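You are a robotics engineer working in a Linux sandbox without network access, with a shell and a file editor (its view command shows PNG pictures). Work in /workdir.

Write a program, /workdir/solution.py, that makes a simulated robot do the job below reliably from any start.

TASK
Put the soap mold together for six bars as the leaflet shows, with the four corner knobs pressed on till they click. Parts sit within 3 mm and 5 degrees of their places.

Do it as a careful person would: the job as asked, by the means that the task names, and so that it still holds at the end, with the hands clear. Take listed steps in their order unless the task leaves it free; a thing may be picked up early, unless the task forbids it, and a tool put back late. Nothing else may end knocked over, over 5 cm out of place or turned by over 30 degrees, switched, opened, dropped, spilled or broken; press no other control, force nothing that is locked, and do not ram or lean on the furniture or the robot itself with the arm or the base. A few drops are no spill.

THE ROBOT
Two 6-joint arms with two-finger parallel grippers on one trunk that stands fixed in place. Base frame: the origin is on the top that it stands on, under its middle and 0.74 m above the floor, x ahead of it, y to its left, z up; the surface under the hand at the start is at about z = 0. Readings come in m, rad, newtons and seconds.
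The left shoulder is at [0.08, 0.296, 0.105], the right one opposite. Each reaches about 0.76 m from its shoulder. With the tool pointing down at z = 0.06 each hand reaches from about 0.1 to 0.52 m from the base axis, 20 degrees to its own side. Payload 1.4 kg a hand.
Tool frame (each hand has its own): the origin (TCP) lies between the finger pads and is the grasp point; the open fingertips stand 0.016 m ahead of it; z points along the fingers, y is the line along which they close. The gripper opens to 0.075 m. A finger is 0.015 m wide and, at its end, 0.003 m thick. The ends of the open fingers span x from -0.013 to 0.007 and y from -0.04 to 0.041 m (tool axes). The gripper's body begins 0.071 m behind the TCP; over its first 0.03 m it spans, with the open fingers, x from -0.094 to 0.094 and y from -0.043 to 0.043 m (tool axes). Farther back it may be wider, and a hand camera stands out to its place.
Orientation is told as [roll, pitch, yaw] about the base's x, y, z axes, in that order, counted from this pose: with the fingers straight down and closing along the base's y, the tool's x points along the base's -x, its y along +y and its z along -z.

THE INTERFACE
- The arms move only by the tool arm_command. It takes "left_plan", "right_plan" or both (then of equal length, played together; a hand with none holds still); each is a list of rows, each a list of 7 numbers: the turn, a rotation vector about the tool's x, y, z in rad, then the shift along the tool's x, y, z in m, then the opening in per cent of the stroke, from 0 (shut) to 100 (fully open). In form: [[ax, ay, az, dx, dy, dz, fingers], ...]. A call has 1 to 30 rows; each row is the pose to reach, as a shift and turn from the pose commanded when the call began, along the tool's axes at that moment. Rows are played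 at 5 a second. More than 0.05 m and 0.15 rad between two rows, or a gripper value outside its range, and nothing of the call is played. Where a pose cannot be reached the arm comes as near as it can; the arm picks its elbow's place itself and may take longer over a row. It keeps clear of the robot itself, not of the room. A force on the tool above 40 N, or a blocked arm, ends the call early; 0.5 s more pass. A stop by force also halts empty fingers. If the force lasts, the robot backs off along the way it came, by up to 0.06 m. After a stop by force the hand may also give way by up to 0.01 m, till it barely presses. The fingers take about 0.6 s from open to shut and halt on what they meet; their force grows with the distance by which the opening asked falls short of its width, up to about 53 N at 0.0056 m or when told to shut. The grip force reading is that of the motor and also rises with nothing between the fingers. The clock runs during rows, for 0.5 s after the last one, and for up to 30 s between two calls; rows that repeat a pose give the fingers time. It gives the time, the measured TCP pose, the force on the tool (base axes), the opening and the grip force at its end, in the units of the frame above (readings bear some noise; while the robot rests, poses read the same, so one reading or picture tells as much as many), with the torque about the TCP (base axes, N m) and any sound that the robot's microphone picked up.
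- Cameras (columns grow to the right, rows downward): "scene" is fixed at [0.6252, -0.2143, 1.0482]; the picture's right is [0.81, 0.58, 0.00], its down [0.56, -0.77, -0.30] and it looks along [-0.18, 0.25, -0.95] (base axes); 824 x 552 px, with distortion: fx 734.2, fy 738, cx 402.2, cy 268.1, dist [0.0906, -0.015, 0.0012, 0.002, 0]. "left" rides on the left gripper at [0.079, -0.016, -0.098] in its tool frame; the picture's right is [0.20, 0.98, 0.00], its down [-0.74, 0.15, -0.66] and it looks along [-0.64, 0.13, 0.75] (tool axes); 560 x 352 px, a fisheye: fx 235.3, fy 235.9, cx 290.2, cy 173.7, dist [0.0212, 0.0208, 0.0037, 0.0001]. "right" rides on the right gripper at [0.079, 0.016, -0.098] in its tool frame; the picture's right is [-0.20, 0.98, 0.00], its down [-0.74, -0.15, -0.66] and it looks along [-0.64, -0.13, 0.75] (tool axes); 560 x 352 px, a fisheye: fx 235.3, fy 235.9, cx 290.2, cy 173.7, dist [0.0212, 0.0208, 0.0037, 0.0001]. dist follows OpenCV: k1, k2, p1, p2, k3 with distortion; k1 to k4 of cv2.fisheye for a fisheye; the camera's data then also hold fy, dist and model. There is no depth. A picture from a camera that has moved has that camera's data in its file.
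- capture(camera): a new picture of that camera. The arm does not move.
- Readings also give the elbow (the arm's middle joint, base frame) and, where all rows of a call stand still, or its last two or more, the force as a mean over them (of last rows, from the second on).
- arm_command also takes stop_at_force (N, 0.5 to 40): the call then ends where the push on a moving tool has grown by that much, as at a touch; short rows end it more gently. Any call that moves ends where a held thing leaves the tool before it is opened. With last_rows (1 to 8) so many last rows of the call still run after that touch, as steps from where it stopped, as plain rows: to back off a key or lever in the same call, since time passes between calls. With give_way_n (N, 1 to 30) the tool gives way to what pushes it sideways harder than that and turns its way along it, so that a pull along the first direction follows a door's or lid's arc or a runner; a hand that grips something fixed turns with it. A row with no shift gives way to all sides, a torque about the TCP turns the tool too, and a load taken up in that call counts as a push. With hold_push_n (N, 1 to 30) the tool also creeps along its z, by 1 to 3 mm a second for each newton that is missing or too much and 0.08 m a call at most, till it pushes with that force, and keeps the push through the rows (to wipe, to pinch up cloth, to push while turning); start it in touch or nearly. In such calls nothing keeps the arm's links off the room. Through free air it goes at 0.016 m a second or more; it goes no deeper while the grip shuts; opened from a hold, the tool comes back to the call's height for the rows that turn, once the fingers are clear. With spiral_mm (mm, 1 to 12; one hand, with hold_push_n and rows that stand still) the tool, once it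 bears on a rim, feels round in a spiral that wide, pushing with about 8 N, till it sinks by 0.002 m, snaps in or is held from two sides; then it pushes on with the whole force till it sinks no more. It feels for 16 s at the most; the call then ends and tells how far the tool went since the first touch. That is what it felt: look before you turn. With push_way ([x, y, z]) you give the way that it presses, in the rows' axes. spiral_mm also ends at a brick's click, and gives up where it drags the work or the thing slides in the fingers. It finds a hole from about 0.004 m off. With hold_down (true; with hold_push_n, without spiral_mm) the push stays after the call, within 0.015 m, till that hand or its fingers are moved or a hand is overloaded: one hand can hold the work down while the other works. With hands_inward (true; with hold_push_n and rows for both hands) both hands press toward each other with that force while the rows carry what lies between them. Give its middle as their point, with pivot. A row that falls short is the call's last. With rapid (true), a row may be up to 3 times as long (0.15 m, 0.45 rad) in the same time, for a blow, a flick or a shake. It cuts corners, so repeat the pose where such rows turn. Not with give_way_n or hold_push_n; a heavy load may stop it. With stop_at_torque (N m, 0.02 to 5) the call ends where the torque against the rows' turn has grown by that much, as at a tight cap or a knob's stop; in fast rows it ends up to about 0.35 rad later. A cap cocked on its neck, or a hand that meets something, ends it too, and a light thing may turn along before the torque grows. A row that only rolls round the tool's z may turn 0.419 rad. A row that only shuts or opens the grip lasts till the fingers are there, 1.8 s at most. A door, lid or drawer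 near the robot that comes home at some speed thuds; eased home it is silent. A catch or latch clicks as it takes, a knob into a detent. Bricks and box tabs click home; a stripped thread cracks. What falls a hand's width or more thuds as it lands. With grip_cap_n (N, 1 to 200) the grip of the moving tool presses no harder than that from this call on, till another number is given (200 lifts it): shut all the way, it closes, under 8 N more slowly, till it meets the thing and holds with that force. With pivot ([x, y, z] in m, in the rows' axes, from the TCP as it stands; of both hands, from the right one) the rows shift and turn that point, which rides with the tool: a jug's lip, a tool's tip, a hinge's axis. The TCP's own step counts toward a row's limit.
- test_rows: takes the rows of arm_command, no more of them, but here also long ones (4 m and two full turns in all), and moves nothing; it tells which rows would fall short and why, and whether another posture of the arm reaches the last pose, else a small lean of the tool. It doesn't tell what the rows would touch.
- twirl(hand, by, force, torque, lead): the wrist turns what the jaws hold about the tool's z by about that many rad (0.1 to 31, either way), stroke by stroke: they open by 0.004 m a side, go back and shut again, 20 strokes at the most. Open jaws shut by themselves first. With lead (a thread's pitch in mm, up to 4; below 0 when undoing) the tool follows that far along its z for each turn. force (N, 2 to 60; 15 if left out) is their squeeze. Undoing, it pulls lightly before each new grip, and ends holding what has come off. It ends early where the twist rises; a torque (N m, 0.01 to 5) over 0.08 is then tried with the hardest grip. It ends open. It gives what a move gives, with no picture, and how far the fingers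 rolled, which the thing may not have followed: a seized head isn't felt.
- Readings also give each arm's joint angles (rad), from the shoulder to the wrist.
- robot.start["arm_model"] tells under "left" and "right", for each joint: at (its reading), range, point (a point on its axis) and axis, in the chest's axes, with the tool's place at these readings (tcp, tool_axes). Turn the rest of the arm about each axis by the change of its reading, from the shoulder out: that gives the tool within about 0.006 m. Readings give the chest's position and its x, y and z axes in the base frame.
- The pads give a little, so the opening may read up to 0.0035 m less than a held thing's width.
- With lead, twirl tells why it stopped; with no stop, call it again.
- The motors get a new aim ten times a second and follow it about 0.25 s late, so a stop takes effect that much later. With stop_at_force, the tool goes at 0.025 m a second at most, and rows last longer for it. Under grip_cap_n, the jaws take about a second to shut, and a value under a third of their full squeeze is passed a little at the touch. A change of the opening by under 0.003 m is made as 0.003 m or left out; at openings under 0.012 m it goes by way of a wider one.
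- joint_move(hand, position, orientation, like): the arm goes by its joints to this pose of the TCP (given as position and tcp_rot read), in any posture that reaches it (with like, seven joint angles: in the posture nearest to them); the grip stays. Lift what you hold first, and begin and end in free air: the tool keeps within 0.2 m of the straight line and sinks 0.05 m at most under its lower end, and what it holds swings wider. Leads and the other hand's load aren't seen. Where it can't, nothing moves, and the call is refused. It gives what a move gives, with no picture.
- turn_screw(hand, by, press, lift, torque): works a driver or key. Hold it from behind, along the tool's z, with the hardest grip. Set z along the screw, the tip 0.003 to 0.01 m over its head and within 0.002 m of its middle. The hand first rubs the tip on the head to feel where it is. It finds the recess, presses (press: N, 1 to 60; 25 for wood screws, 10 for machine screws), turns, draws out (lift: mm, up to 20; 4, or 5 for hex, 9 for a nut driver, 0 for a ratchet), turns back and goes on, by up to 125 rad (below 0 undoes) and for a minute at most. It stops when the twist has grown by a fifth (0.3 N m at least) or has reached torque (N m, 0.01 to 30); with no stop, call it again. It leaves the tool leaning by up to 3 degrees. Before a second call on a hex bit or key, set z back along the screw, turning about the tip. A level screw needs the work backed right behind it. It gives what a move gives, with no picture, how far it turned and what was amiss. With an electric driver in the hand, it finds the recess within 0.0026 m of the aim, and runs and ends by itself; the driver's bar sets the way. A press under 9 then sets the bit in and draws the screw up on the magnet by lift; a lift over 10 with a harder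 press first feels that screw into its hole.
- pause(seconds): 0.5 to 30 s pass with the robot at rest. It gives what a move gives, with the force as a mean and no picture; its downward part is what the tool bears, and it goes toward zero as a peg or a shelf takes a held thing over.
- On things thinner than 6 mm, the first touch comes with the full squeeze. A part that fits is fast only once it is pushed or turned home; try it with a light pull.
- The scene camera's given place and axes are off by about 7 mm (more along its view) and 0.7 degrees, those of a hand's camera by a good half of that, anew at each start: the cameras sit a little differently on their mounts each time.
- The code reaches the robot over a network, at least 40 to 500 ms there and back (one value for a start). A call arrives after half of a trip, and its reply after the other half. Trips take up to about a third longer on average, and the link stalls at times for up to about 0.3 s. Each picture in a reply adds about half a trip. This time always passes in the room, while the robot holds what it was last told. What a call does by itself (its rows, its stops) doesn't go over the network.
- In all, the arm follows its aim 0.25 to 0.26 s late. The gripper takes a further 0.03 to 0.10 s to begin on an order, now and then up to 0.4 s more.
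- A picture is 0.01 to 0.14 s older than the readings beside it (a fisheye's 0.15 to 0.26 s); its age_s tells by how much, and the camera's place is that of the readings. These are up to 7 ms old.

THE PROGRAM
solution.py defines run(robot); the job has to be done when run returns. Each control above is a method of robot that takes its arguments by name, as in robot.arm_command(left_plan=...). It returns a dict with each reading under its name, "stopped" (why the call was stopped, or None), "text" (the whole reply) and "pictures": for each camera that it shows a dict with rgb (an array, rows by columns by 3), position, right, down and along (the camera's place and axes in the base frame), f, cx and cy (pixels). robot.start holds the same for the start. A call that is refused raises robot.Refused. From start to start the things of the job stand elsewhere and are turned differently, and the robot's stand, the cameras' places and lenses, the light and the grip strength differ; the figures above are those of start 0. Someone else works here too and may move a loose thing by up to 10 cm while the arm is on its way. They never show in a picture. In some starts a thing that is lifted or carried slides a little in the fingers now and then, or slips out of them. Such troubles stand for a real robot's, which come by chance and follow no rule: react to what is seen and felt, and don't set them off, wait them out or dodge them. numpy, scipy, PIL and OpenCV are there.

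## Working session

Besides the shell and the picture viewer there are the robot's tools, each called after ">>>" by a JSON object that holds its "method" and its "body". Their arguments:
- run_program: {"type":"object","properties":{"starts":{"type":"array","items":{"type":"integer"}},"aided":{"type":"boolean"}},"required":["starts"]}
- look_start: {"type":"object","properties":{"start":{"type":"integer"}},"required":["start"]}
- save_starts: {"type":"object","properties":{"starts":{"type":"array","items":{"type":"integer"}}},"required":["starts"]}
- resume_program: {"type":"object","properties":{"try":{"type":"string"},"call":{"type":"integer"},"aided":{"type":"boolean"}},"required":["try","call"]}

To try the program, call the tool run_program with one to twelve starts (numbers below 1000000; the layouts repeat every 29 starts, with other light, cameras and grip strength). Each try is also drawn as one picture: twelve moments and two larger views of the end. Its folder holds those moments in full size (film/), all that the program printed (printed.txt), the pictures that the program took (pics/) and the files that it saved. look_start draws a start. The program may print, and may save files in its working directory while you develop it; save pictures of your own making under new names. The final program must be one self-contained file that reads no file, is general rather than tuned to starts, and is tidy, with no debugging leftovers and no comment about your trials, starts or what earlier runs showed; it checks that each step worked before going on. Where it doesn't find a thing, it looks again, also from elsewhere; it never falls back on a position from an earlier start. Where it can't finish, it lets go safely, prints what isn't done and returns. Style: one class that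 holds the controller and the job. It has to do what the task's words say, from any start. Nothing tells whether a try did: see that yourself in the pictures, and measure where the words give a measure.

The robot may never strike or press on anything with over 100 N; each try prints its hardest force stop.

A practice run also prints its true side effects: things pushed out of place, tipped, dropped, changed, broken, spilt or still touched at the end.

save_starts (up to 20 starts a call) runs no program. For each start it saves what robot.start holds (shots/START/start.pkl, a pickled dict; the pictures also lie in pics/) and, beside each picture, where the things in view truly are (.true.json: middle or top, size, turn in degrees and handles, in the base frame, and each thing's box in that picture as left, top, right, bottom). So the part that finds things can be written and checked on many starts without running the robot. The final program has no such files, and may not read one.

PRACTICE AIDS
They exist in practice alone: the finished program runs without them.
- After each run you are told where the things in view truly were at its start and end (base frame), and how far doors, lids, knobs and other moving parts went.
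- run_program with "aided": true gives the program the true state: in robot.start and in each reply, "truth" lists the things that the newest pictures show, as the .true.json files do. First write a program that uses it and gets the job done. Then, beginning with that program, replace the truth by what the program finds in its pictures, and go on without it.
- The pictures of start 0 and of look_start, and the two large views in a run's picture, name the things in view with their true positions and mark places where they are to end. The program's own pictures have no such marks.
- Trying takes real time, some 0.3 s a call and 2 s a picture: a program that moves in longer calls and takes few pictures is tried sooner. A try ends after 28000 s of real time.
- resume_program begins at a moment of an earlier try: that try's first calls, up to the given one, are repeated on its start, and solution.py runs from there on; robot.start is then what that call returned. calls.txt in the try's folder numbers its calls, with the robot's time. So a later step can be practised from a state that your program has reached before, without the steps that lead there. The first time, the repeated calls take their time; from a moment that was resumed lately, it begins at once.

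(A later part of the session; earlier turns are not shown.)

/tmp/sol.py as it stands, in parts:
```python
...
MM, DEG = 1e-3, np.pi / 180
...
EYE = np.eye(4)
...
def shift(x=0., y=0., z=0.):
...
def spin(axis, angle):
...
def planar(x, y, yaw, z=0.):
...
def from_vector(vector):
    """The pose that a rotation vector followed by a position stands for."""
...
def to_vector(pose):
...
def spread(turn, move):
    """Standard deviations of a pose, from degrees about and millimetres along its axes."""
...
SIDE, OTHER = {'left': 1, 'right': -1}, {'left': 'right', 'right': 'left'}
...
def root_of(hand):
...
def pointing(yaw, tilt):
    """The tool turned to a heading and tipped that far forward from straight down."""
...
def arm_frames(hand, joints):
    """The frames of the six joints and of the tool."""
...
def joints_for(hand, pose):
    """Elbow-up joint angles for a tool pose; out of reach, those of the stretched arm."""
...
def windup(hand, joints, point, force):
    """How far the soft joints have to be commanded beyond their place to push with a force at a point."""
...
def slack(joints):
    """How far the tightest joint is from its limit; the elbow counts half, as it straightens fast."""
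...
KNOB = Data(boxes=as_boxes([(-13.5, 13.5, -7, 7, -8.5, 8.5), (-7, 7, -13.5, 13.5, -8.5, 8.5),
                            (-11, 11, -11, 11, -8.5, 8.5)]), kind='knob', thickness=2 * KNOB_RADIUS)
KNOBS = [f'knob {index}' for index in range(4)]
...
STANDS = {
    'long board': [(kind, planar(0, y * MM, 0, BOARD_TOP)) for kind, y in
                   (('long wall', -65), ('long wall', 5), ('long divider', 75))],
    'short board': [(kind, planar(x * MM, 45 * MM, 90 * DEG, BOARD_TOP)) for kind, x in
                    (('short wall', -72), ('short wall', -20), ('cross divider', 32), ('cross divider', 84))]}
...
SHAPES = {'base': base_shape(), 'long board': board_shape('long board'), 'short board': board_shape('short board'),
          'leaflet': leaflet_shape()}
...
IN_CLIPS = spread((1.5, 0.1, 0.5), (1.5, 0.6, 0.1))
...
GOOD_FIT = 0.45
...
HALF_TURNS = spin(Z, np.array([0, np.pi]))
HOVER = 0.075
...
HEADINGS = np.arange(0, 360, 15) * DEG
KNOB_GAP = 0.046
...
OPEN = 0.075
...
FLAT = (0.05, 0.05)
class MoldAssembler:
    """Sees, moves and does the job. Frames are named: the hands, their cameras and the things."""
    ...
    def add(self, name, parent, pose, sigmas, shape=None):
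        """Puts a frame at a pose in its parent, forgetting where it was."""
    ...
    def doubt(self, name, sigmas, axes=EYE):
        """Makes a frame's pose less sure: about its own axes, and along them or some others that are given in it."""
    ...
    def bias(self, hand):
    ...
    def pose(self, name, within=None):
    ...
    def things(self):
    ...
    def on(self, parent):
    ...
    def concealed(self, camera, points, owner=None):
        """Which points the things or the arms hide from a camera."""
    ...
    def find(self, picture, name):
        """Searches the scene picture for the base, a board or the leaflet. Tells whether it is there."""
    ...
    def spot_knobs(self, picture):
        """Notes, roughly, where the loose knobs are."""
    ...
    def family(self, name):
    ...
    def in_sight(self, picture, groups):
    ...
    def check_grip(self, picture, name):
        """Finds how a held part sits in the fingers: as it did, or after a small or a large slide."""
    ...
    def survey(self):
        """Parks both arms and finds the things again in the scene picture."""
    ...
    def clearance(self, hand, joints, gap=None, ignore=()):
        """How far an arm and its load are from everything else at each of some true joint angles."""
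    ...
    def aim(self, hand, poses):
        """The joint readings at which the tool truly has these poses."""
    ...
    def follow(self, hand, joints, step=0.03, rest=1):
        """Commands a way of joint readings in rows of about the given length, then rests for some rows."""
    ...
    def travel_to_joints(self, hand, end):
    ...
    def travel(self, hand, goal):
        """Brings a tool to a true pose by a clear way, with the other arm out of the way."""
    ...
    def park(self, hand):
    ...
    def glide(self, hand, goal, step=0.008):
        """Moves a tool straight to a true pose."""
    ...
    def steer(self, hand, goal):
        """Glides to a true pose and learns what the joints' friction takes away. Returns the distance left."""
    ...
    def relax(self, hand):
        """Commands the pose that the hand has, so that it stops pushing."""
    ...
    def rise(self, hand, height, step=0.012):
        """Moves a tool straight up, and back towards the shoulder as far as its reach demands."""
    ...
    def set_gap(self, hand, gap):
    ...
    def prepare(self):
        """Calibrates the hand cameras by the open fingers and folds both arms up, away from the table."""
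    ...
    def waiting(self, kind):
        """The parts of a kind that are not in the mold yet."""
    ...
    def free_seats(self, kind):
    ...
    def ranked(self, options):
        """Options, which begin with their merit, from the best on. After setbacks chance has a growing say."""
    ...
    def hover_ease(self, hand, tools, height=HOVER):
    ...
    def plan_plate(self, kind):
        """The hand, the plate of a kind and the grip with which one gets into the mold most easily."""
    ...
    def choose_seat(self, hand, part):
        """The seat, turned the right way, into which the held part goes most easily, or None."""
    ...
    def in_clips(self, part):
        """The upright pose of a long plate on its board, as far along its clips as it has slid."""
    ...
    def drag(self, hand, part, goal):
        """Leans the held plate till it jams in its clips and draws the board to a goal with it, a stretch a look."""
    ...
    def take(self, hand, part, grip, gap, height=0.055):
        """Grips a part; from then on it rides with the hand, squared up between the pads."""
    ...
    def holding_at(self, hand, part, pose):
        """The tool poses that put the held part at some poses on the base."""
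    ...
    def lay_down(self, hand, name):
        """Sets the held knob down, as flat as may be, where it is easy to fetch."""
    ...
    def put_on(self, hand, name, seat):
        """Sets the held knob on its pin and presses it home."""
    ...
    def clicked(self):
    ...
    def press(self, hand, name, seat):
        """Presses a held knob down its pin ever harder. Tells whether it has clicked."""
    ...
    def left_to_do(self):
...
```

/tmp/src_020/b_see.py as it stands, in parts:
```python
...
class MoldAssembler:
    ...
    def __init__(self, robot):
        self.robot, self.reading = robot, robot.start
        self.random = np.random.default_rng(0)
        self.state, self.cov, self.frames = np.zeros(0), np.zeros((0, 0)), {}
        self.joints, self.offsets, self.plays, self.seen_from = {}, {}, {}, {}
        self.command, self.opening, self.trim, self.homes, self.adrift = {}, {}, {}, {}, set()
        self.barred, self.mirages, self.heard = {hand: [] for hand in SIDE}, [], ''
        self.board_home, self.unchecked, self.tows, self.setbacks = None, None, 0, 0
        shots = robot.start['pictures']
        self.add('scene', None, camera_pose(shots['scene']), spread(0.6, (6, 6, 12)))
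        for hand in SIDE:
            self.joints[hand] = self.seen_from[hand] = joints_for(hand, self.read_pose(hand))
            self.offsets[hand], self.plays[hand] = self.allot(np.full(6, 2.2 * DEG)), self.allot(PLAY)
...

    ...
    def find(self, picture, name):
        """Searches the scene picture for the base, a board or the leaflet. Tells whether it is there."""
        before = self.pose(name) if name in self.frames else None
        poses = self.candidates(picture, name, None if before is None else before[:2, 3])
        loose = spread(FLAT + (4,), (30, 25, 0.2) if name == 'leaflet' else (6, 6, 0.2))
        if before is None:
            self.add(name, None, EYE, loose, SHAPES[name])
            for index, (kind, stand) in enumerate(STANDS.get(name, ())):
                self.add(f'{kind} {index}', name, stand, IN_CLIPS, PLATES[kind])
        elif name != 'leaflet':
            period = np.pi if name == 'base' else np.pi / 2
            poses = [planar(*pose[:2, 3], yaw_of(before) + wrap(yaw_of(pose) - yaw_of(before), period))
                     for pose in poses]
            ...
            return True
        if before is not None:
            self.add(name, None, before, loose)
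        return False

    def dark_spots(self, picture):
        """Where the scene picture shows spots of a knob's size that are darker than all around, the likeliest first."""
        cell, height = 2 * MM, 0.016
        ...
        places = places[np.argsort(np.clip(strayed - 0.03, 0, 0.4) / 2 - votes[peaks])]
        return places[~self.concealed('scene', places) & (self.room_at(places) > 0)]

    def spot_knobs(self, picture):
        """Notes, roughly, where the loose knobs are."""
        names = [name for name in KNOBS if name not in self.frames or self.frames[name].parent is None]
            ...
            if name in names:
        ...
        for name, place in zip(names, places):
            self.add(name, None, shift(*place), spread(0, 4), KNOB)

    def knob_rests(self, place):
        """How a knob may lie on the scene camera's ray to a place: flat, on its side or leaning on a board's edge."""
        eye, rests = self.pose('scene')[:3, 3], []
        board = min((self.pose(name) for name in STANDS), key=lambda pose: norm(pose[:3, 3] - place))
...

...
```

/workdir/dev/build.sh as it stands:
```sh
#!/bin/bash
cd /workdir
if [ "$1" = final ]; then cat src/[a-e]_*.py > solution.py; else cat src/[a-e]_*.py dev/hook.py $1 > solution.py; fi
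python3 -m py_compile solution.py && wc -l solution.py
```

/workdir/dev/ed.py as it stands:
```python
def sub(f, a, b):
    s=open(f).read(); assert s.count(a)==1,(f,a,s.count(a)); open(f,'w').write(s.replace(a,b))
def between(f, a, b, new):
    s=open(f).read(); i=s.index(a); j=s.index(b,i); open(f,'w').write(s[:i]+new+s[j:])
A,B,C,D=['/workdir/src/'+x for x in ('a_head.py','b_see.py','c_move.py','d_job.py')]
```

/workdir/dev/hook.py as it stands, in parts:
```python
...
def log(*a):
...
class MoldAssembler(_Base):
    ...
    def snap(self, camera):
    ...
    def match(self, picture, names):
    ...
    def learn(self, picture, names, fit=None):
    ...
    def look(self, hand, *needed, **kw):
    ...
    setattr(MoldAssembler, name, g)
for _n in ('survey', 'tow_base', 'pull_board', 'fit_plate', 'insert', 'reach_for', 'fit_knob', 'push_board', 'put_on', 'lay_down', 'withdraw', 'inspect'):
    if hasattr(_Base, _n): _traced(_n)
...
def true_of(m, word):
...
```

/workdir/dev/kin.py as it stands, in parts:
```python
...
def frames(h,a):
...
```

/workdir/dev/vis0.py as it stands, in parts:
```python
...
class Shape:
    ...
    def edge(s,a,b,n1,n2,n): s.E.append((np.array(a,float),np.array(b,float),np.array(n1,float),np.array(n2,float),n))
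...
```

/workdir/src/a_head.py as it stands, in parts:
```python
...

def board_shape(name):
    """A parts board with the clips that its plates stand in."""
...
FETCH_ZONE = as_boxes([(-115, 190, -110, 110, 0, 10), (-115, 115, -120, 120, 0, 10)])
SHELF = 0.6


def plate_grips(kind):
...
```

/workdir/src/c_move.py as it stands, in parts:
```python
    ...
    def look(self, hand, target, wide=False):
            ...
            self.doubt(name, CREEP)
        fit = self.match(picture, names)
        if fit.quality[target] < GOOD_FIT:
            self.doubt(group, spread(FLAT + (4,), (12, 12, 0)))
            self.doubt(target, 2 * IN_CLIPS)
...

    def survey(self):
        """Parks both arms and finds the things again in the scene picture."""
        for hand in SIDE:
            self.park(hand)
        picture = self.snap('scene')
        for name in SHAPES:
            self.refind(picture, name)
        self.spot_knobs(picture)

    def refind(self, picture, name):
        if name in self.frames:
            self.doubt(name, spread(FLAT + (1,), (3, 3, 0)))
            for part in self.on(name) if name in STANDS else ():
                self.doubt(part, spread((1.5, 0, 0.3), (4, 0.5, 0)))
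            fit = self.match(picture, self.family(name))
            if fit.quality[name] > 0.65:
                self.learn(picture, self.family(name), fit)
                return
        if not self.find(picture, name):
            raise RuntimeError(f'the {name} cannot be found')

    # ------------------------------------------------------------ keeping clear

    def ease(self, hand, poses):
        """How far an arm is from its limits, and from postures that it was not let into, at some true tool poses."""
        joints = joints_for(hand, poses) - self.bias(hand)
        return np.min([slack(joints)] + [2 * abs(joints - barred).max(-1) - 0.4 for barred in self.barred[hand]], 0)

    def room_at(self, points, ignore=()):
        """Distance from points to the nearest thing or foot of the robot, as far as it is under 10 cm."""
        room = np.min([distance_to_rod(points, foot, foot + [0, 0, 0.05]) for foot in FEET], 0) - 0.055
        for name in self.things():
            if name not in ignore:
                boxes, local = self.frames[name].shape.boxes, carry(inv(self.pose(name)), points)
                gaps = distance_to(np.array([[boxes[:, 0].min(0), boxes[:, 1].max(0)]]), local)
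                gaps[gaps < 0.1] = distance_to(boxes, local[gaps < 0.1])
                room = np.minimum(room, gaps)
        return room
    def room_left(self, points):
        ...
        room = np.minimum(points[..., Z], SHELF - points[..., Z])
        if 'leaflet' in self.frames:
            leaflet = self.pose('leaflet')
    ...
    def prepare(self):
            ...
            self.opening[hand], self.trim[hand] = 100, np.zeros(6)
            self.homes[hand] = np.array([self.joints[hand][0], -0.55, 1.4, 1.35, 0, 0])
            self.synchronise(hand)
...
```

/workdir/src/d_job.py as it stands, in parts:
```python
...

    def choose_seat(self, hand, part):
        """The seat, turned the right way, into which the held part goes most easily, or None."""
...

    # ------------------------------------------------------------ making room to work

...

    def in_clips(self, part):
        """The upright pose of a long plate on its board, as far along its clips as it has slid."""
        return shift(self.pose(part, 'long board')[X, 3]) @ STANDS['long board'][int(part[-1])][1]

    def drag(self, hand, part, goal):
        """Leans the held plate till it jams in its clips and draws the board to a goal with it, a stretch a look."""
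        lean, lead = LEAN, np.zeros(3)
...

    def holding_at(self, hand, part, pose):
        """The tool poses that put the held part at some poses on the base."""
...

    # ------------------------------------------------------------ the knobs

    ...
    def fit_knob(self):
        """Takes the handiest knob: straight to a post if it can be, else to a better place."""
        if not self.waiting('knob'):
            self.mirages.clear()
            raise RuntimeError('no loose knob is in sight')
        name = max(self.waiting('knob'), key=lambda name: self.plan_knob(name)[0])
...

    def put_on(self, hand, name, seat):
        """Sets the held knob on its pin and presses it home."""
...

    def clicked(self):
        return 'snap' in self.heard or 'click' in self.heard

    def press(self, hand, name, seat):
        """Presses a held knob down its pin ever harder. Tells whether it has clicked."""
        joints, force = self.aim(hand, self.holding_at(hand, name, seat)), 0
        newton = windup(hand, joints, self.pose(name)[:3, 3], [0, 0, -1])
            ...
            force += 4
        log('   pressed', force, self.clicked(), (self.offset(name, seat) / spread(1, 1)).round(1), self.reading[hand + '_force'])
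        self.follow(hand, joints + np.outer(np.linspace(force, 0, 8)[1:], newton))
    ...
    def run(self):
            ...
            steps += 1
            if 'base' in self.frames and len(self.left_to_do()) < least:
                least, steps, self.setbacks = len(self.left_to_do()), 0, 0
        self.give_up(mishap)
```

View /tmp/v.png

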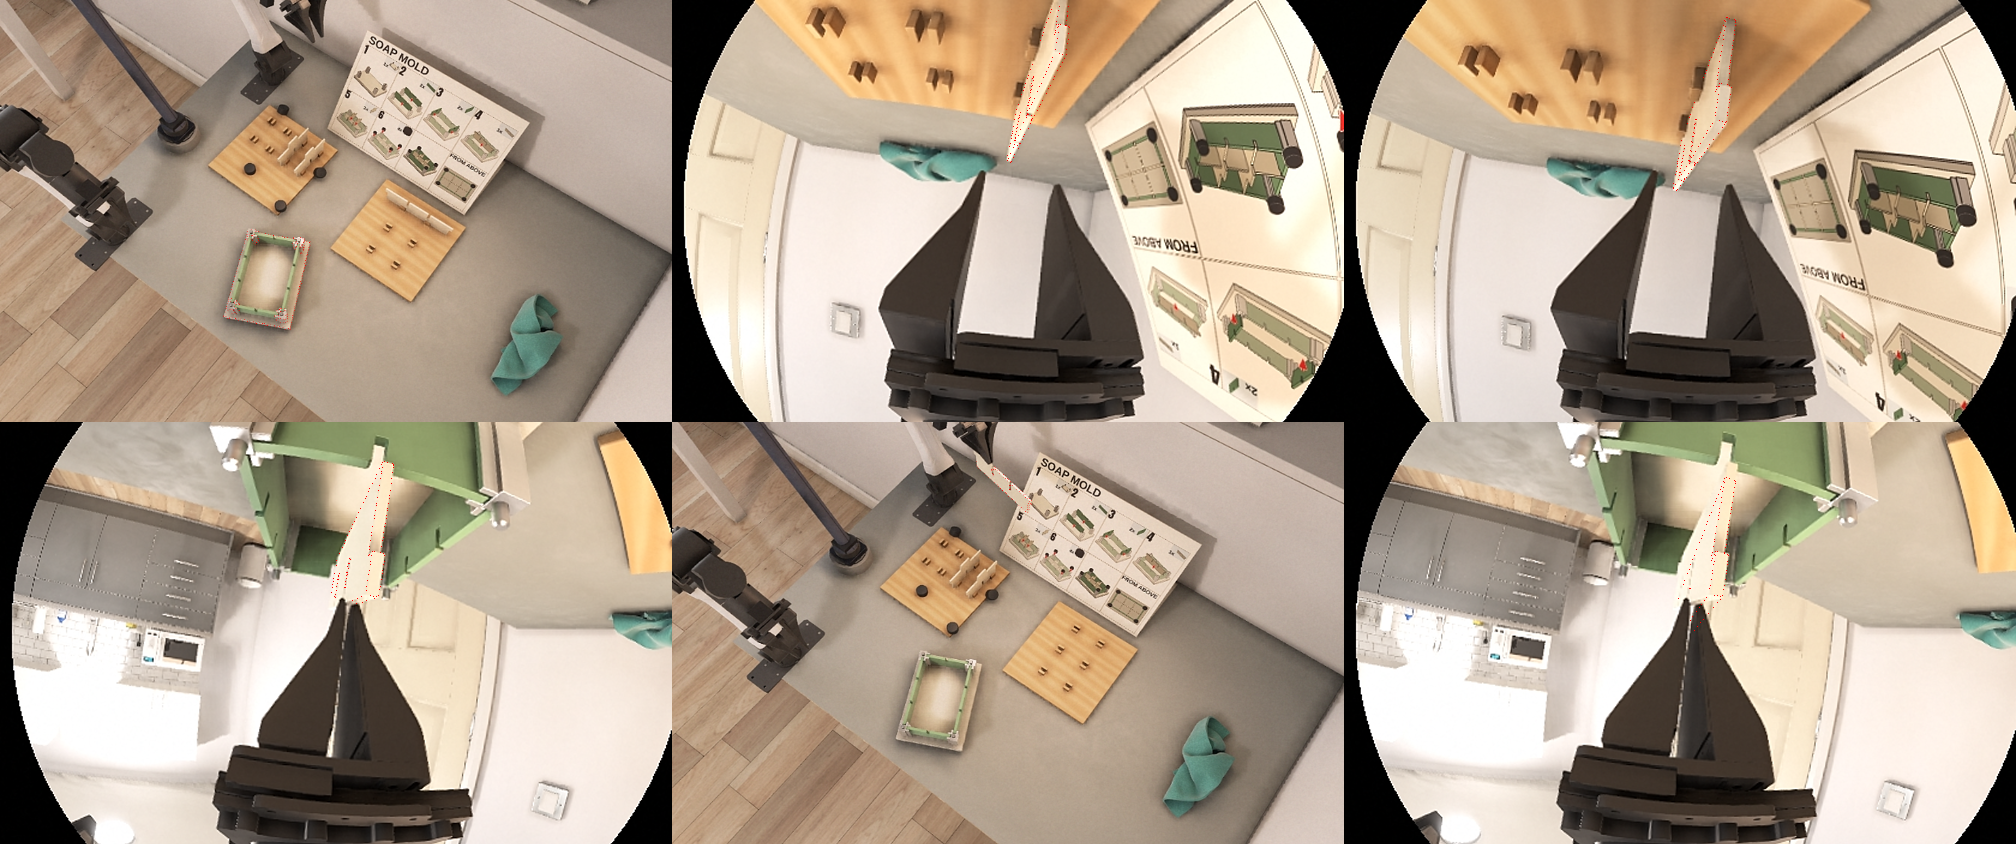

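```bash
cd /workdir/dev; export OMP_NUM_THREADS=1 OPENBLAS_NUM_THREADS=1; python3 - <<'EOF'
from ed import *
between(D,"    def choose_seat(self, hand, part):","    # ------------------------------------------------------------ making room to work",'''    def choose_seat(self, hand, part, host, seats):
        """Puts the frame 'seat' where the held part goes most easily, on the base or a board. Tells if there is one."""
        options, knob = [], part in KNOBS
        for seat, turn in product(seats, spin(Z, HEADINGS) if knob else HALF_TURNS):
            tool = self.pose(host) @ seat @ turn @ inv(self.pose(part, hand))
            joints, ease = joints_for(hand, tool), self.hover_ease(hand, tool, 0.04 if knob else HOVER)
            room = self.clearance(hand, joints, max(self.gap(hand), 0.02), [part]) if ease > 0.01 else -1
            if room > 0:
                options.append((ease + 20 * min(room, 0.004) - 0.1 * knob * abs(joints[5]), seat @ turn))
        if options:
            self.add('seat', host, self.ranked(options)[0][1], spread(0, 0))
        return bool(options)

''')
between(D,"    def holding_at(self, hand, part, pose):","    # ------------------------------------------------------------ the knobs",'''    def holding_at(self, hand, part, height, offset=EYE):
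        """The tool poses that hold a part that high over its seat, and off it by some more."""
        return self.pose('seat') @ shift(z=height) @ offset @ inv(self.pose(part, hand))

    def offset(self, part):
        """How a part is turned and shifted against its seat."""
        return to_vector(self.pose(part, 'seat'))

    def height(self, part):
        return self.offset(part)[5]

    def look_at_seat(self, hand):
        self.look(hand, self.frames['seat'].parent)

    def line_up(self, hand, part, height):
        """Brings a held part down to a height over its seat in steps, each making up for what the last one missed."""
        for above in np.array([11, 7, 3.5, 0]) * MM:
            self.steer(hand, self.holding_at(hand, part, height + above))
            if above == 7 * MM:
                self.look_at_seat(hand)
        log('   aligned', (self.offset(part) / spread(1, 1)).round(1))

    def sway(self, hand, part, size):
        """Rubs a held part about over its seat under a light, straight push."""
        rows = np.arange(1, 31)[:, None]
        waves = np.sin(2 * np.pi * rows / [11, 9, 13, 15, 6.5, 4] + self.random.uniform(0, 6, 6))
        waves *= spread((0.3, 0.4, 0.4), (2, 2, 0.7)) * size * np.sqrt(abs(np.sin(np.pi * rows / len(rows))))
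        joints = self.aim(hand, self.holding_at(hand, part, self.height(part), from_vector(waves)))
        self.follow(hand, joints + windup(hand, self.joints[hand], self.pose(part)[:3, 3], [0, 0, -2.5]))
        self.look_at_seat(hand)

    def lower(self, hand, part, low):
        """Lets a held part down towards its seat, swaying it ever wider where it hangs. Tells whether it got low."""
        stuck = 0
        while stuck < 4 and self.height(part) > low + 0.7 * MM * stuck:
            height = self.height(part)
            if stuck:
                self.sway(hand, part, stuck + 0.3)
            else:
                self.glide(hand, self.holding_at(hand, part, max(height - 0.01, low - 0.004)), 0.003)
            log('   down', stuck, (self.offset(part) / spread(1, 1)).round(1))
            stuck = 0 if height - self.height(part) > 2.5 * MM else stuck + 1
        return stuck < 4

    def let_go(self, hand, part, gap):
        """Leaves the held part in its seat in the mold and checks it."""
        self.set_gap(hand, gap)
        self.unchecked = hand, part, self.pose(hand, part), gap
        self.add(part, 'base', self.frames['seat'].rest, spread((1, 1, 0.5), (0.6, 0.6, 3)))
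        self.rise(hand, 0.05)
        self.check()

    def check(self):
        """Looks whether the part that was put in last is home. A plate that stands high is taken out again."""
        hand, part, grip, gap = self.unchecked
        if norm(self.pose(hand, part)[:3, 3]) > 0.15:
            self.travel(hand, shift(z=0.05) @ self.pose(part) @ grip)
        self.look(hand, part)
        self.unchecked = None
        log('   end', part, (self.offset(part) / spread(1, 1)).round(1))
        if part not in KNOBS and self.height(part) + abs(self.offset(part)[Y]) * self.frames[part].shape.half > 3.5 * MM:
            self.take(hand, part, grip, gap)
            self.rise(hand, HOVER, 0.005)

    def deliver(self, hand, part):
        """Puts the held part where it belongs or, if it is badly held for that, where it can be taken anew."""
        has_seat = self.choose_seat(hand, part, 'base', self.free_seats(part[:-2]))
        if part in KNOBS:
            upright = has_seat and -0.05 < -self.holding_at(hand, part, 0)[Z, X] < 0.7
            return self.put_on(hand, part) if upright else self.lay_down(hand, part)
        if has_seat and not self.has_slid(part) and self.insert(hand, part, 0.054):
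            return self.let_go(hand, part, 0.02)
        self.put_back(hand, part)

    # ------------------------------------------------------------ the plates

    def fit_plate(self, kind):
        hand, part, grip = self.plan_plate(kind)
        board = self.frames[part].parent
        self.take(hand, part, grip, 0.034)
        self.relax(hand)
        self.doubt(board, spread(FLAT + (1,), (2, 2, 0)))
        self.rise(hand, 0.025, 0.005)
        self.rise(hand, HOVER - 0.02)
        self.check_grip(self.snap(hand), part)
        self.deliver(hand, part)

    def has_slid(self, part):
        """Whether a held plate has moved far in the fingers since it was gripped."""
        slide = self.state[self.frames[part].slot]
        return bool((abs(slide) > spread((20, 7, 20), (12, 20, 12))).any())

    def insert(self, hand, part, height):
        """Lowers the held plate into its seat from a height. Tells whether it is in; if not, it is lifted out."""
        overs = self.holding_at(hand, part, HOVER + np.array([0, 0.01, 0.02]))
        self.travel(hand, overs[np.count_nonzero(self.ease(hand, overs[1:]) > 0.06)])
        self.look_at_seat(hand)
        for _ in range(3):
            if self.frames['seat'].parent == 'base' and self.has_slid(part):
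                break
            self.line_up(hand, part, height)
            if self.lower(hand, part, 1.5 * MM) or self.height(part) < 8 * MM:
                self.relax(hand)
                return True
            height = self.height(part) + 8 * MM
        self.glide(hand, self.holding_at(hand, part, max(self.height(part), HOVER)), 0.005)
        return False

    def put_back(self, hand, part):
        """Stands the held plate in its clips again."""
        board, stand = clips_of(part)
        if not (self.choose_seat(hand, part, board, [stand]) and self.insert(hand, part, 0.026)):
            raise RuntimeError(f'the {part} goes neither into the mold nor back into its clips')
        self.set_gap(hand, 0.03)
        self.add(part, board, shift(*self.pose(part, board)[:3, 3] - stand[:3, 3]) * np.outer(abs(stand[:, X]), EYE[3]) + stand, 2 * IN_CLIPS)
        self.rise(hand, 0.05)

''')
sub(D,"self.add(part, board, shift(*self.pose(part, board)[:3, 3] - stand[:3, 3]) * np.outer(abs(stand[:, X]), EYE[3]) + stand, 2 * IN_CLIPS)","self.add(part, board, self.in_clips(part), 2 * IN_CLIPS)")
between(D,"    def in_clips(self, part):","    def drag(",'''    def in_clips(self, part):
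        """The upright pose of a plate on its board, as far along its clips as it is now."""
        board, stand = clips_of(part)
        return stand @ shift((inv(stand) @ self.pose(part, board))[X, 3])

''')
sub(A,'''def board_shape(name):''','''def clips_of(part):
    """The board that a plate comes on, and its pose there."""
    board = 'long board' if part.startswith('long') else 'short board'
    return board, STANDS[board][int(part[-1])][1]


def board_shape(name):''')
between(D,"    def put_on(self, hand, name, seat):","    def clicked(self):",'''    def put_on(self, hand, name):
        """Sets the held knob on its pin and presses it home."""
        self.travel(hand, self.holding_at(hand, name, 0.035))
        self.look_at_seat(hand)
        self.heard = ''
        for _ in range(3):
            self.line_up(hand, name, 0.0135)
            if self.lower(hand, name, 5 * MM) and self.press(hand, name):
                return self.let_go(hand, name, KNOB_GAP)
        self.rise(hand, 0.04)
        self.lay_down(hand, name)
        raise RuntimeError(f'the {name} does not go onto its pin')

''')
sub(D,"def press(self, hand, name, seat):","def press(self, hand, name):")
sub(D,"self.aim(hand, self.holding_at(hand, name, seat)), 0","self.aim(hand, self.holding_at(hand, name, 0)), 0")
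sub(D,"(self.offset(name, seat) / spread(1, 1)).round(1), self.reading","(self.offset(name) / spread(1, 1)).round(1), self.reading")
sub(D,'''        if not self.waiting('knob'):
            self.mirages.clear()
''','''        if not self.waiting('knob') and not any(self.spot_knobs(picture) for picture in self.lookouts()):
            self.mirages.clear()
''')
sub(D,'''            if 'base' in self.frames and len(self.left_to_do()) < least:
                least, steps, self.setbacks = len(self.left_to_do()), 0, 0''','''            if len(self.left_to_do()) < least:
                least, steps, self.setbacks = len(self.left_to_do()), 0, 0
                self.barred = {hand: [] for hand in SIDE}''')
# seeing
sub(B,"before = self.pose(name) if name in self.frames else None","before = self.pose(name) if name in self.things() else None")
sub(B,'"""Searches the scene picture for the base, a board or the leaflet. Tells whether it is there."""','"""Searches a picture for the base, a board or the leaflet. Tells whether it is there."""')
sub(B,'''        if before is not None:
            self.add(name, None, before, loose)
        return False
''','''        if before is None:
            for part in names:
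                self.frames[part].shape = None
        else:
            self.add(name, None, before, loose)
        return False
''')
sub(B,'"""Where the scene picture shows spots','"""Where a picture shows spots')
sub(B,"~self.concealed('scene', places)","~self.concealed(picture.camera, places)")
sub(B,'"""Notes, roughly, where the loose knobs are."""','"""Notes, roughly, where the loose knobs are. Tells whether there are any."""')
sub(B,'''            self.add(name, None, shift(*place), spread(0, 4), KNOB)
''','''            self.add(name, None, shift(*place), spread(0, 4), KNOB)
        self.spotted_from = self.pose(picture.camera)[:3, 3]
        return bool(places)
''')
sub(B,'''"""How a knob may lie on the scene camera's ray to a place: flat, on its side or leaning on a board's edge."""
        eye, rests = self.pose('scene')[:3, 3], []''','''"""How a knob that was spotted at a place may lie: flat, on its side or leaning on a board's edge."""
        eye, rests = self.spotted_from, []''')
sub(B,"self.barred, self.mirages, self.heard = {hand: [] for hand in SIDE}, [], ''","self.barred, self.mirages, self.spotted_from, self.heard = {hand: [] for hand in SIDE}, [], None, ''")
between(C,"    def survey(self):","    # ------------------------------------------------------------ keeping clear",'''    def survey(self):
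        """Parks both arms and finds the things again: in the scene picture, else from the hands."""
        for hand in SIDE:
            self.park(hand)
        picture = self.snap('scene')
        for name in [name for name in SHAPES if not self.refind(picture, name)]:
            if not any(self.find(view, name) for view in self.lookouts()):
                raise RuntimeError(f'the {name} cannot be found')
        self.spot_knobs(picture)

    def refind(self, picture, name):
        if name in self.things():
            self.doubt(name, spread(FLAT + (1,), (3, 3, 0)))
            for part in self.on(name) if name in STANDS else ():
                self.doubt(part, spread((1.5, 0, 0.3), (4, 0.5, 0)))
            fit = self.match(picture, self.family(name))
            if fit.quality[name] > 0.65:
                return bool(self.learn(picture, self.family(name), fit))
        return self.find(picture, name)

    def lookouts(self):
        """Pictures of the table that the free hands take from above it, one place after another."""
        height = 0.2 if 'leaflet' in self.things() else 0.32
        for hand, (heading, distance, turn) in product(SIDE, LOOKOUTS):
            heading, turn = SIDE[hand] * heading * DEG, SIDE[hand] * turn * DEG
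            goal = planar(*root_of(hand)[:2], heading) @ shift(distance, 0, height) @ pointing(turn, 0)
            if self.on(hand) or self.ease(hand, goal) < 0.03 or self.clearance(hand, joints_for(hand, goal), OPEN) < 0.02:
                continue
            self.opening[hand] = 100
            self.travel(hand, goal)
            picture = self.snap(hand)
            names = self.in_sight(picture, [name for name in SHAPES if name in self.things()])
            if names:
                self.learn(picture, names)
            yield picture

''')
sub(C,"if 'leaflet' in self.frames:","if 'leaflet' in self.things():")
sub(A,"SHELF = 0.6\n","SHELF = 0.6\nLOOKOUTS = [(-60, 0.22, 0), (-50, 0.24, -80), (-25, 0.28, 0), (20, 0.24, 0), (50, 0.24, 0)]\n")
sub(C,'''        fit = self.match(picture, names)
        if fit.quality[target] < GOOD_FIT:
            self.doubt(group, spread(FLAT + (4,), (12, 12, 0)))''','''        fit = self.match(picture, names)
        if fit.quality[target] < GOOD_FIT:
            self.doubt(group, spread(FLAT + (4,), (12, 12, 0)))''')
EOF
sed -i "s/'put_on', 'lay_down'/'put_on', 'put_back', 'lay_down'/" hook.py
python3 - <<'EOF'
import sys; sys.path.insert(0,'/workdir/dev')
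from lib import *
for hand in SIDE:
  for height in (0.2,0.25,0.32):
    o=[]
    for heading,distance,turn in LOOKOUTS:
        heading, turn = SIDE[hand] * heading * DEG, SIDE[hand] * turn * DEG
        o.append([round(float(slack(joints_for(hand,planar(*root_of(hand)[:2], heading) @ shift(distance, 0, height) @ spin(Y,-t*DEG)@pointing(turn, 0)))),2) for t in (0,15,30)])
    print(hand,height,o)
EOF
```

```text
left 0.2 [[-0.09, 0.13, 0.36], [-0.09, 0.15, 0.4], [-0.12, 0.16, 0.45], [-0.09, 0.15, 0.4], [-0.09, 0.15, 0.4]]
left 0.25 [[-0.31, -0.07, 0.18], [-0.3, -0.04, 0.22], [-0.38, -0.06, 0.25], [-0.32, -0.06, 0.21], [-0.32, -0.06, 0.21]]
left 0.32 [[-0.88, -0.42, -0.11], [-0.75, -0.37, -0.05], [-0.78, -0.63, -0.08], [-0.85, -0.44, -0.09], [-0.85, -0.44, -0.09]]
right 0.2 [[-0.09, 0.13, 0.36], [-0.09, 0.15, 0.4], [-0.12, 0.16, 0.45], [-0.09, 0.15, 0.4], [-0.09, 0.15, 0.4]]
right 0.25 [[-0.31, -0.07, 0.18], [-0.3, -0.04, 0.22], [-0.38, -0.06, 0.25], [-0.32, -0.06, 0.21], [-0.32, -0.06, 0.21]]
right 0.32 [[-0.88, -0.42, -0.11], [-0.75, -0.37, -0.05], [-0.78, -0.63, -0.08], [-0.85, -0.44, -0.09], [-0.85, -0.44, -0.09]]
```

```bash
cd /workdir/dev; export OMP_NUM_THREADS=1 OPENBLAS_NUM_THREADS=1; python3 - <<'EOF'
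from lib import *
for r,z,t in ((0.18,0.2,15),(0.2,0.2,15),(0.22,0.2,15),(0.2,0.18,10)):
    j=joints_for('left',shift(0.06+r,0.3,z)@pointing(0,t*DEG));print(r,z,t,j,slack(j))
print(arm_frames('left',np.array([0,-0.55,1.4,1.35,0,0]))[6])
EOF
python3 - <<'EOF'
from ed import *
between(C,"        height = 0.2 if 'leaflet' in self.things() else 0.32","            names = self.in_sight(picture, [name for name in SHAPES",'''        posture, headings = (PEERING, (-35, -70, 0, 35)) if 'leaflet' in self.things() else (FOLDED, (-35, -70))
        for hand, heading in product(SIDE, headings):
            joints = np.r_[SIDE[hand] * heading * DEG, posture]
            if self.on(hand) or self.clearance(hand, joints, OPEN) < 0.015:
                continue
            self.opening[hand] = 100
            self.park(OTHER[hand])
            self.travel_to_joints(hand, joints + self.bias(hand))
            picture = self.snap(hand)
''')
sub(A,"LOOKOUTS = [(-60, 0.22, 0), (-50, 0.24, -80), (-25, 0.28, 0), (20, 0.24, 0), (50, 0.24, 0)]\n","FOLDED, PEERING = (-0.55, 1.4, 1.35, 0, 0), (-0.2, 1.65, 1.43, 0, 0)\n")
sub(C,"np.array([self.joints[hand][0], -0.55, 1.4, 1.35, 0, 0])","np.r_[self.joints[hand][0], FOLDED]")
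EOF
cat > ex8.py <<'EOF'
MAX_MISHAPS = 3
def run(robot):
    m = MoldAssembler(robot)
    try:
        m.prepare()
        m.survey()
        for pic in m.lookouts():
            m.spot_knobs(pic)
            log('spots', pic.n, [m.pose(k)[:2, 3] for k in m.waiting('knob')], true_of(m, 'knob'))
            if not getattr(pic, 'dumped', 0): m.match(pic, ['base'])
        m.survey()
        for kind in ('short wall', 'cross divider'):
            hand, part, grip = m.plan_plate(kind)
            m.take(hand, part, grip, 0.034)
            m.relax(hand); m.rise(hand, 0.025, 0.005); m.rise(hand, 0.055)
            m.check_grip(m.snap(hand), part)
            m.put_back(hand, part)
            m.survey()
            log('truth', true_of(m, kind), m.pose(part, 'short board')[:3, 3])
    except Exception:
        log(_tb.format_exc())
        print(_tb.format_exc().split('\n')[-2])
EOF
./build.sh dev/ex8.py
```

```text
0.18 0.2 15 [ 0.    -0.366  1.804  1.442 -0.     0.   ] 0.08777398460793351
0.2 0.2 15 [ 0.    -0.295  1.759  1.416 -0.     0.   ] 0.11354089262611544
0.22 0.2 15 [ 0.    -0.224  1.707  1.396 -0.     0.   ] 0.13394831971132604
0.2 0.18 10 [ 0.    -0.24   1.799  1.408 -0.     0.   ] 0.12213037539526139
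[[-0.589  0.     0.808  0.255]
 [ 0.     1.     0.     0.3  ]
 [-0.808  0.    -0.589  0.36 ]
 [ 0.     0.     0.     1.   ]]
1986 solution.py
```

```bash
cd /workdir/dev; sed -i 's/(-0.2, 1.65, 1.43, 0, 0)/(-0.3, 1.76, 1.41, 0, 0)/' ../src/a_head.py; ./build.sh dev/ex8.py
```

```text
1986 solution.py
```

>>> {"method": "run_program", "body": {"starts": [7,22], "aided": true}}

```text
start 7: the program ran to its end; ended at 155 s after 78 calls; force stops 0; side effects: none; picture: runs/020_start7/film.png
truly, at the start (base frame, m): soap mold base middle [0.503, 0.014, 0.042], turned -4.0 degrees; long mold wall middle [0.78, 0.034, 0.035], turned 1.0 degrees; short mold wall middle [0.144, 0.133, 0.035], turned 89.0 degrees; cross divider middle [0.248, 0.131, 0.045], turned 89.0 degrees; long mold wall middle [0.779, 0.104, 0.035], turned 1.0 degrees; short mold wall middle [0.196, 0.132, 0.035], turned 89.0 degrees; cross divider middle [0.3, 0.129, 0.045], turned 89.0 degrees; long divider middle [0.779, 0.174, 0.035], turned 1.0 degrees; corner knob middle [0.105, 0.07, 0.019], turned 153.0 degrees; corner knob middle [0.217, 0.028, 0.019], turned -48.0 degrees; corner knob middle [0.121, 0.22, 0.014], turned 178.0 degrees; corner knob middle [0.35, 0.002, 0.009], turned 22.0 degrees; soap mold leaflet middle [0.487, 0.348, 0.133], turned 1.0 degrees; parts board middle [0.215, 0.086, 0.012], turned -1.0 degrees; parts board middle [0.78, 0.099, 0.012], turned 1.0 degrees
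truly, at the end (base frame, m): soap mold base middle [0.503, 0.014, 0.042], turned -4.0 degrees; long mold wall middle [0.78, 0.034, 0.035], turned 1.0 degrees; short mold wall middle [0.144, 0.133, 0.035], turned 89.0 degrees; cross divider middle [0.248, 0.129, 0.045], turned 88.0 degrees; long mold wall middle [0.779, 0.104, 0.035], turned 1.0 degrees; short mold wall middle [0.195, 0.132, 0.035], turned 89.0 degrees; cross divider middle [0.3, 0.129, 0.045], turned 89.0 degrees; long divider middle [0.779, 0.174, 0.035], turned 1.0 degrees; corner knob middle [0.105, 0.07, 0.019], turned 153.0 degrees; corner knob middle [0.217, 0.028, 0.019], turned -48.0 degrees; corner knob middle [0.121, 0.22, 0.014], turned 178.0 degrees; corner knob middle [0.35, 0.002, 0.009], turned 22.0 degrees; soap mold leaflet middle [0.487, 0.348, 0.133], turned 1.0 degrees; parts board middle [0.215, 0.086, 0.012], turned -1.0 degrees

start 22: the program ran to its end; ended at 166 s after 84 calls; force stops 0; side effects: none; picture: runs/020_start22/film.png
truly, at the start (base frame, m): soap mold base middle [0.331, 0.217, 0.042], turned 20.0 degrees; long mold wall middle [0.335, -0.107, 0.035], turned -90.0 degrees; short mold wall middle [0.438, 0.547, 0.035], turned 0.0 degrees; cross divider middle [0.438, 0.443, 0.045], turned 0.0 degrees; long mold wall middle [0.405, -0.107, 0.035], turned -90.0 degrees; short mold wall middle [0.438, 0.495, 0.035], turned 0.0 degrees; cross divider middle [0.438, 0.391, 0.045], turned 0.0 degrees; long divider middle [0.475, -0.106, 0.035], turned -90.0 degrees; corner knob middle [0.379, 0.585, 0.019], turned -70.0 degrees; corner knob middle [0.295, 0.614, 0.014], turned 176.0 degrees; corner knob middle [0.352, 0.506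, 0.019], turned 71.0 degrees; corner knob middle [0.31, 0.367, 0.019], turned -13.0 degrees; teal washcloth middle [0.355, -0.28, 0.023], its own corners [[0.35, -0.289, 0.003], [0.463, -0.302, 0.005], [0.404, -0.333, 0.036], [0.226, -0.307, 0.003]], 26% lying open; parts board middle [0.4, -0.107, 0.012], turned -90.0 degrees; parts board middle [0.393, 0.475, 0.012], turned -90.0 degrees
truly, at the end (base frame, m): soap mold base middle [0.331, 0.217, 0.042], turned 20.0 degrees; long mold wall middle [0.335, -0.107, 0.035], turned -90.0 degrees; short mold wall middle [0.436, 0.546, 0.035], turned 0.0 degrees; cross divider middle [0.438, 0.443, 0.045], turned 0.0 degrees; long mold wall middle [0.405, -0.107, 0.035], turned -90.0 degrees; short mold wall middle [0.438, 0.495, 0.035], turned 0.0 degrees; cross divider middle [0.438, 0.391, 0.045], turned 0.0 degrees; long divider middle [0.475, -0.106, 0.035], turned -90.0 degrees; corner knob middle [0.379, 0.585, 0.019], turned -70.0 degrees; corner knob middle [0.295, 0.614, 0.014], turned 176.0 degrees; corner knob middle [0.352, 0.506, 0.019], turned 71.0 degrees; corner knob middle [0.31, 0.367, 0.019], turned -13.0 degrees; teal washcloth middle [0.355, -0.28, 0.023], its own corners [[0.35, -0.289, 0.003], [0.463, -0.302, 0.005], [0.404, -0.333, 0.036], [0.226, -0.307, 0.003]], 26% lying open; parts board middle [0.393, 0.475, 0.012], turned -90.0 degrees; parts board middle [0.4, -0.107, 0.012], turned -90.0 degrees
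```

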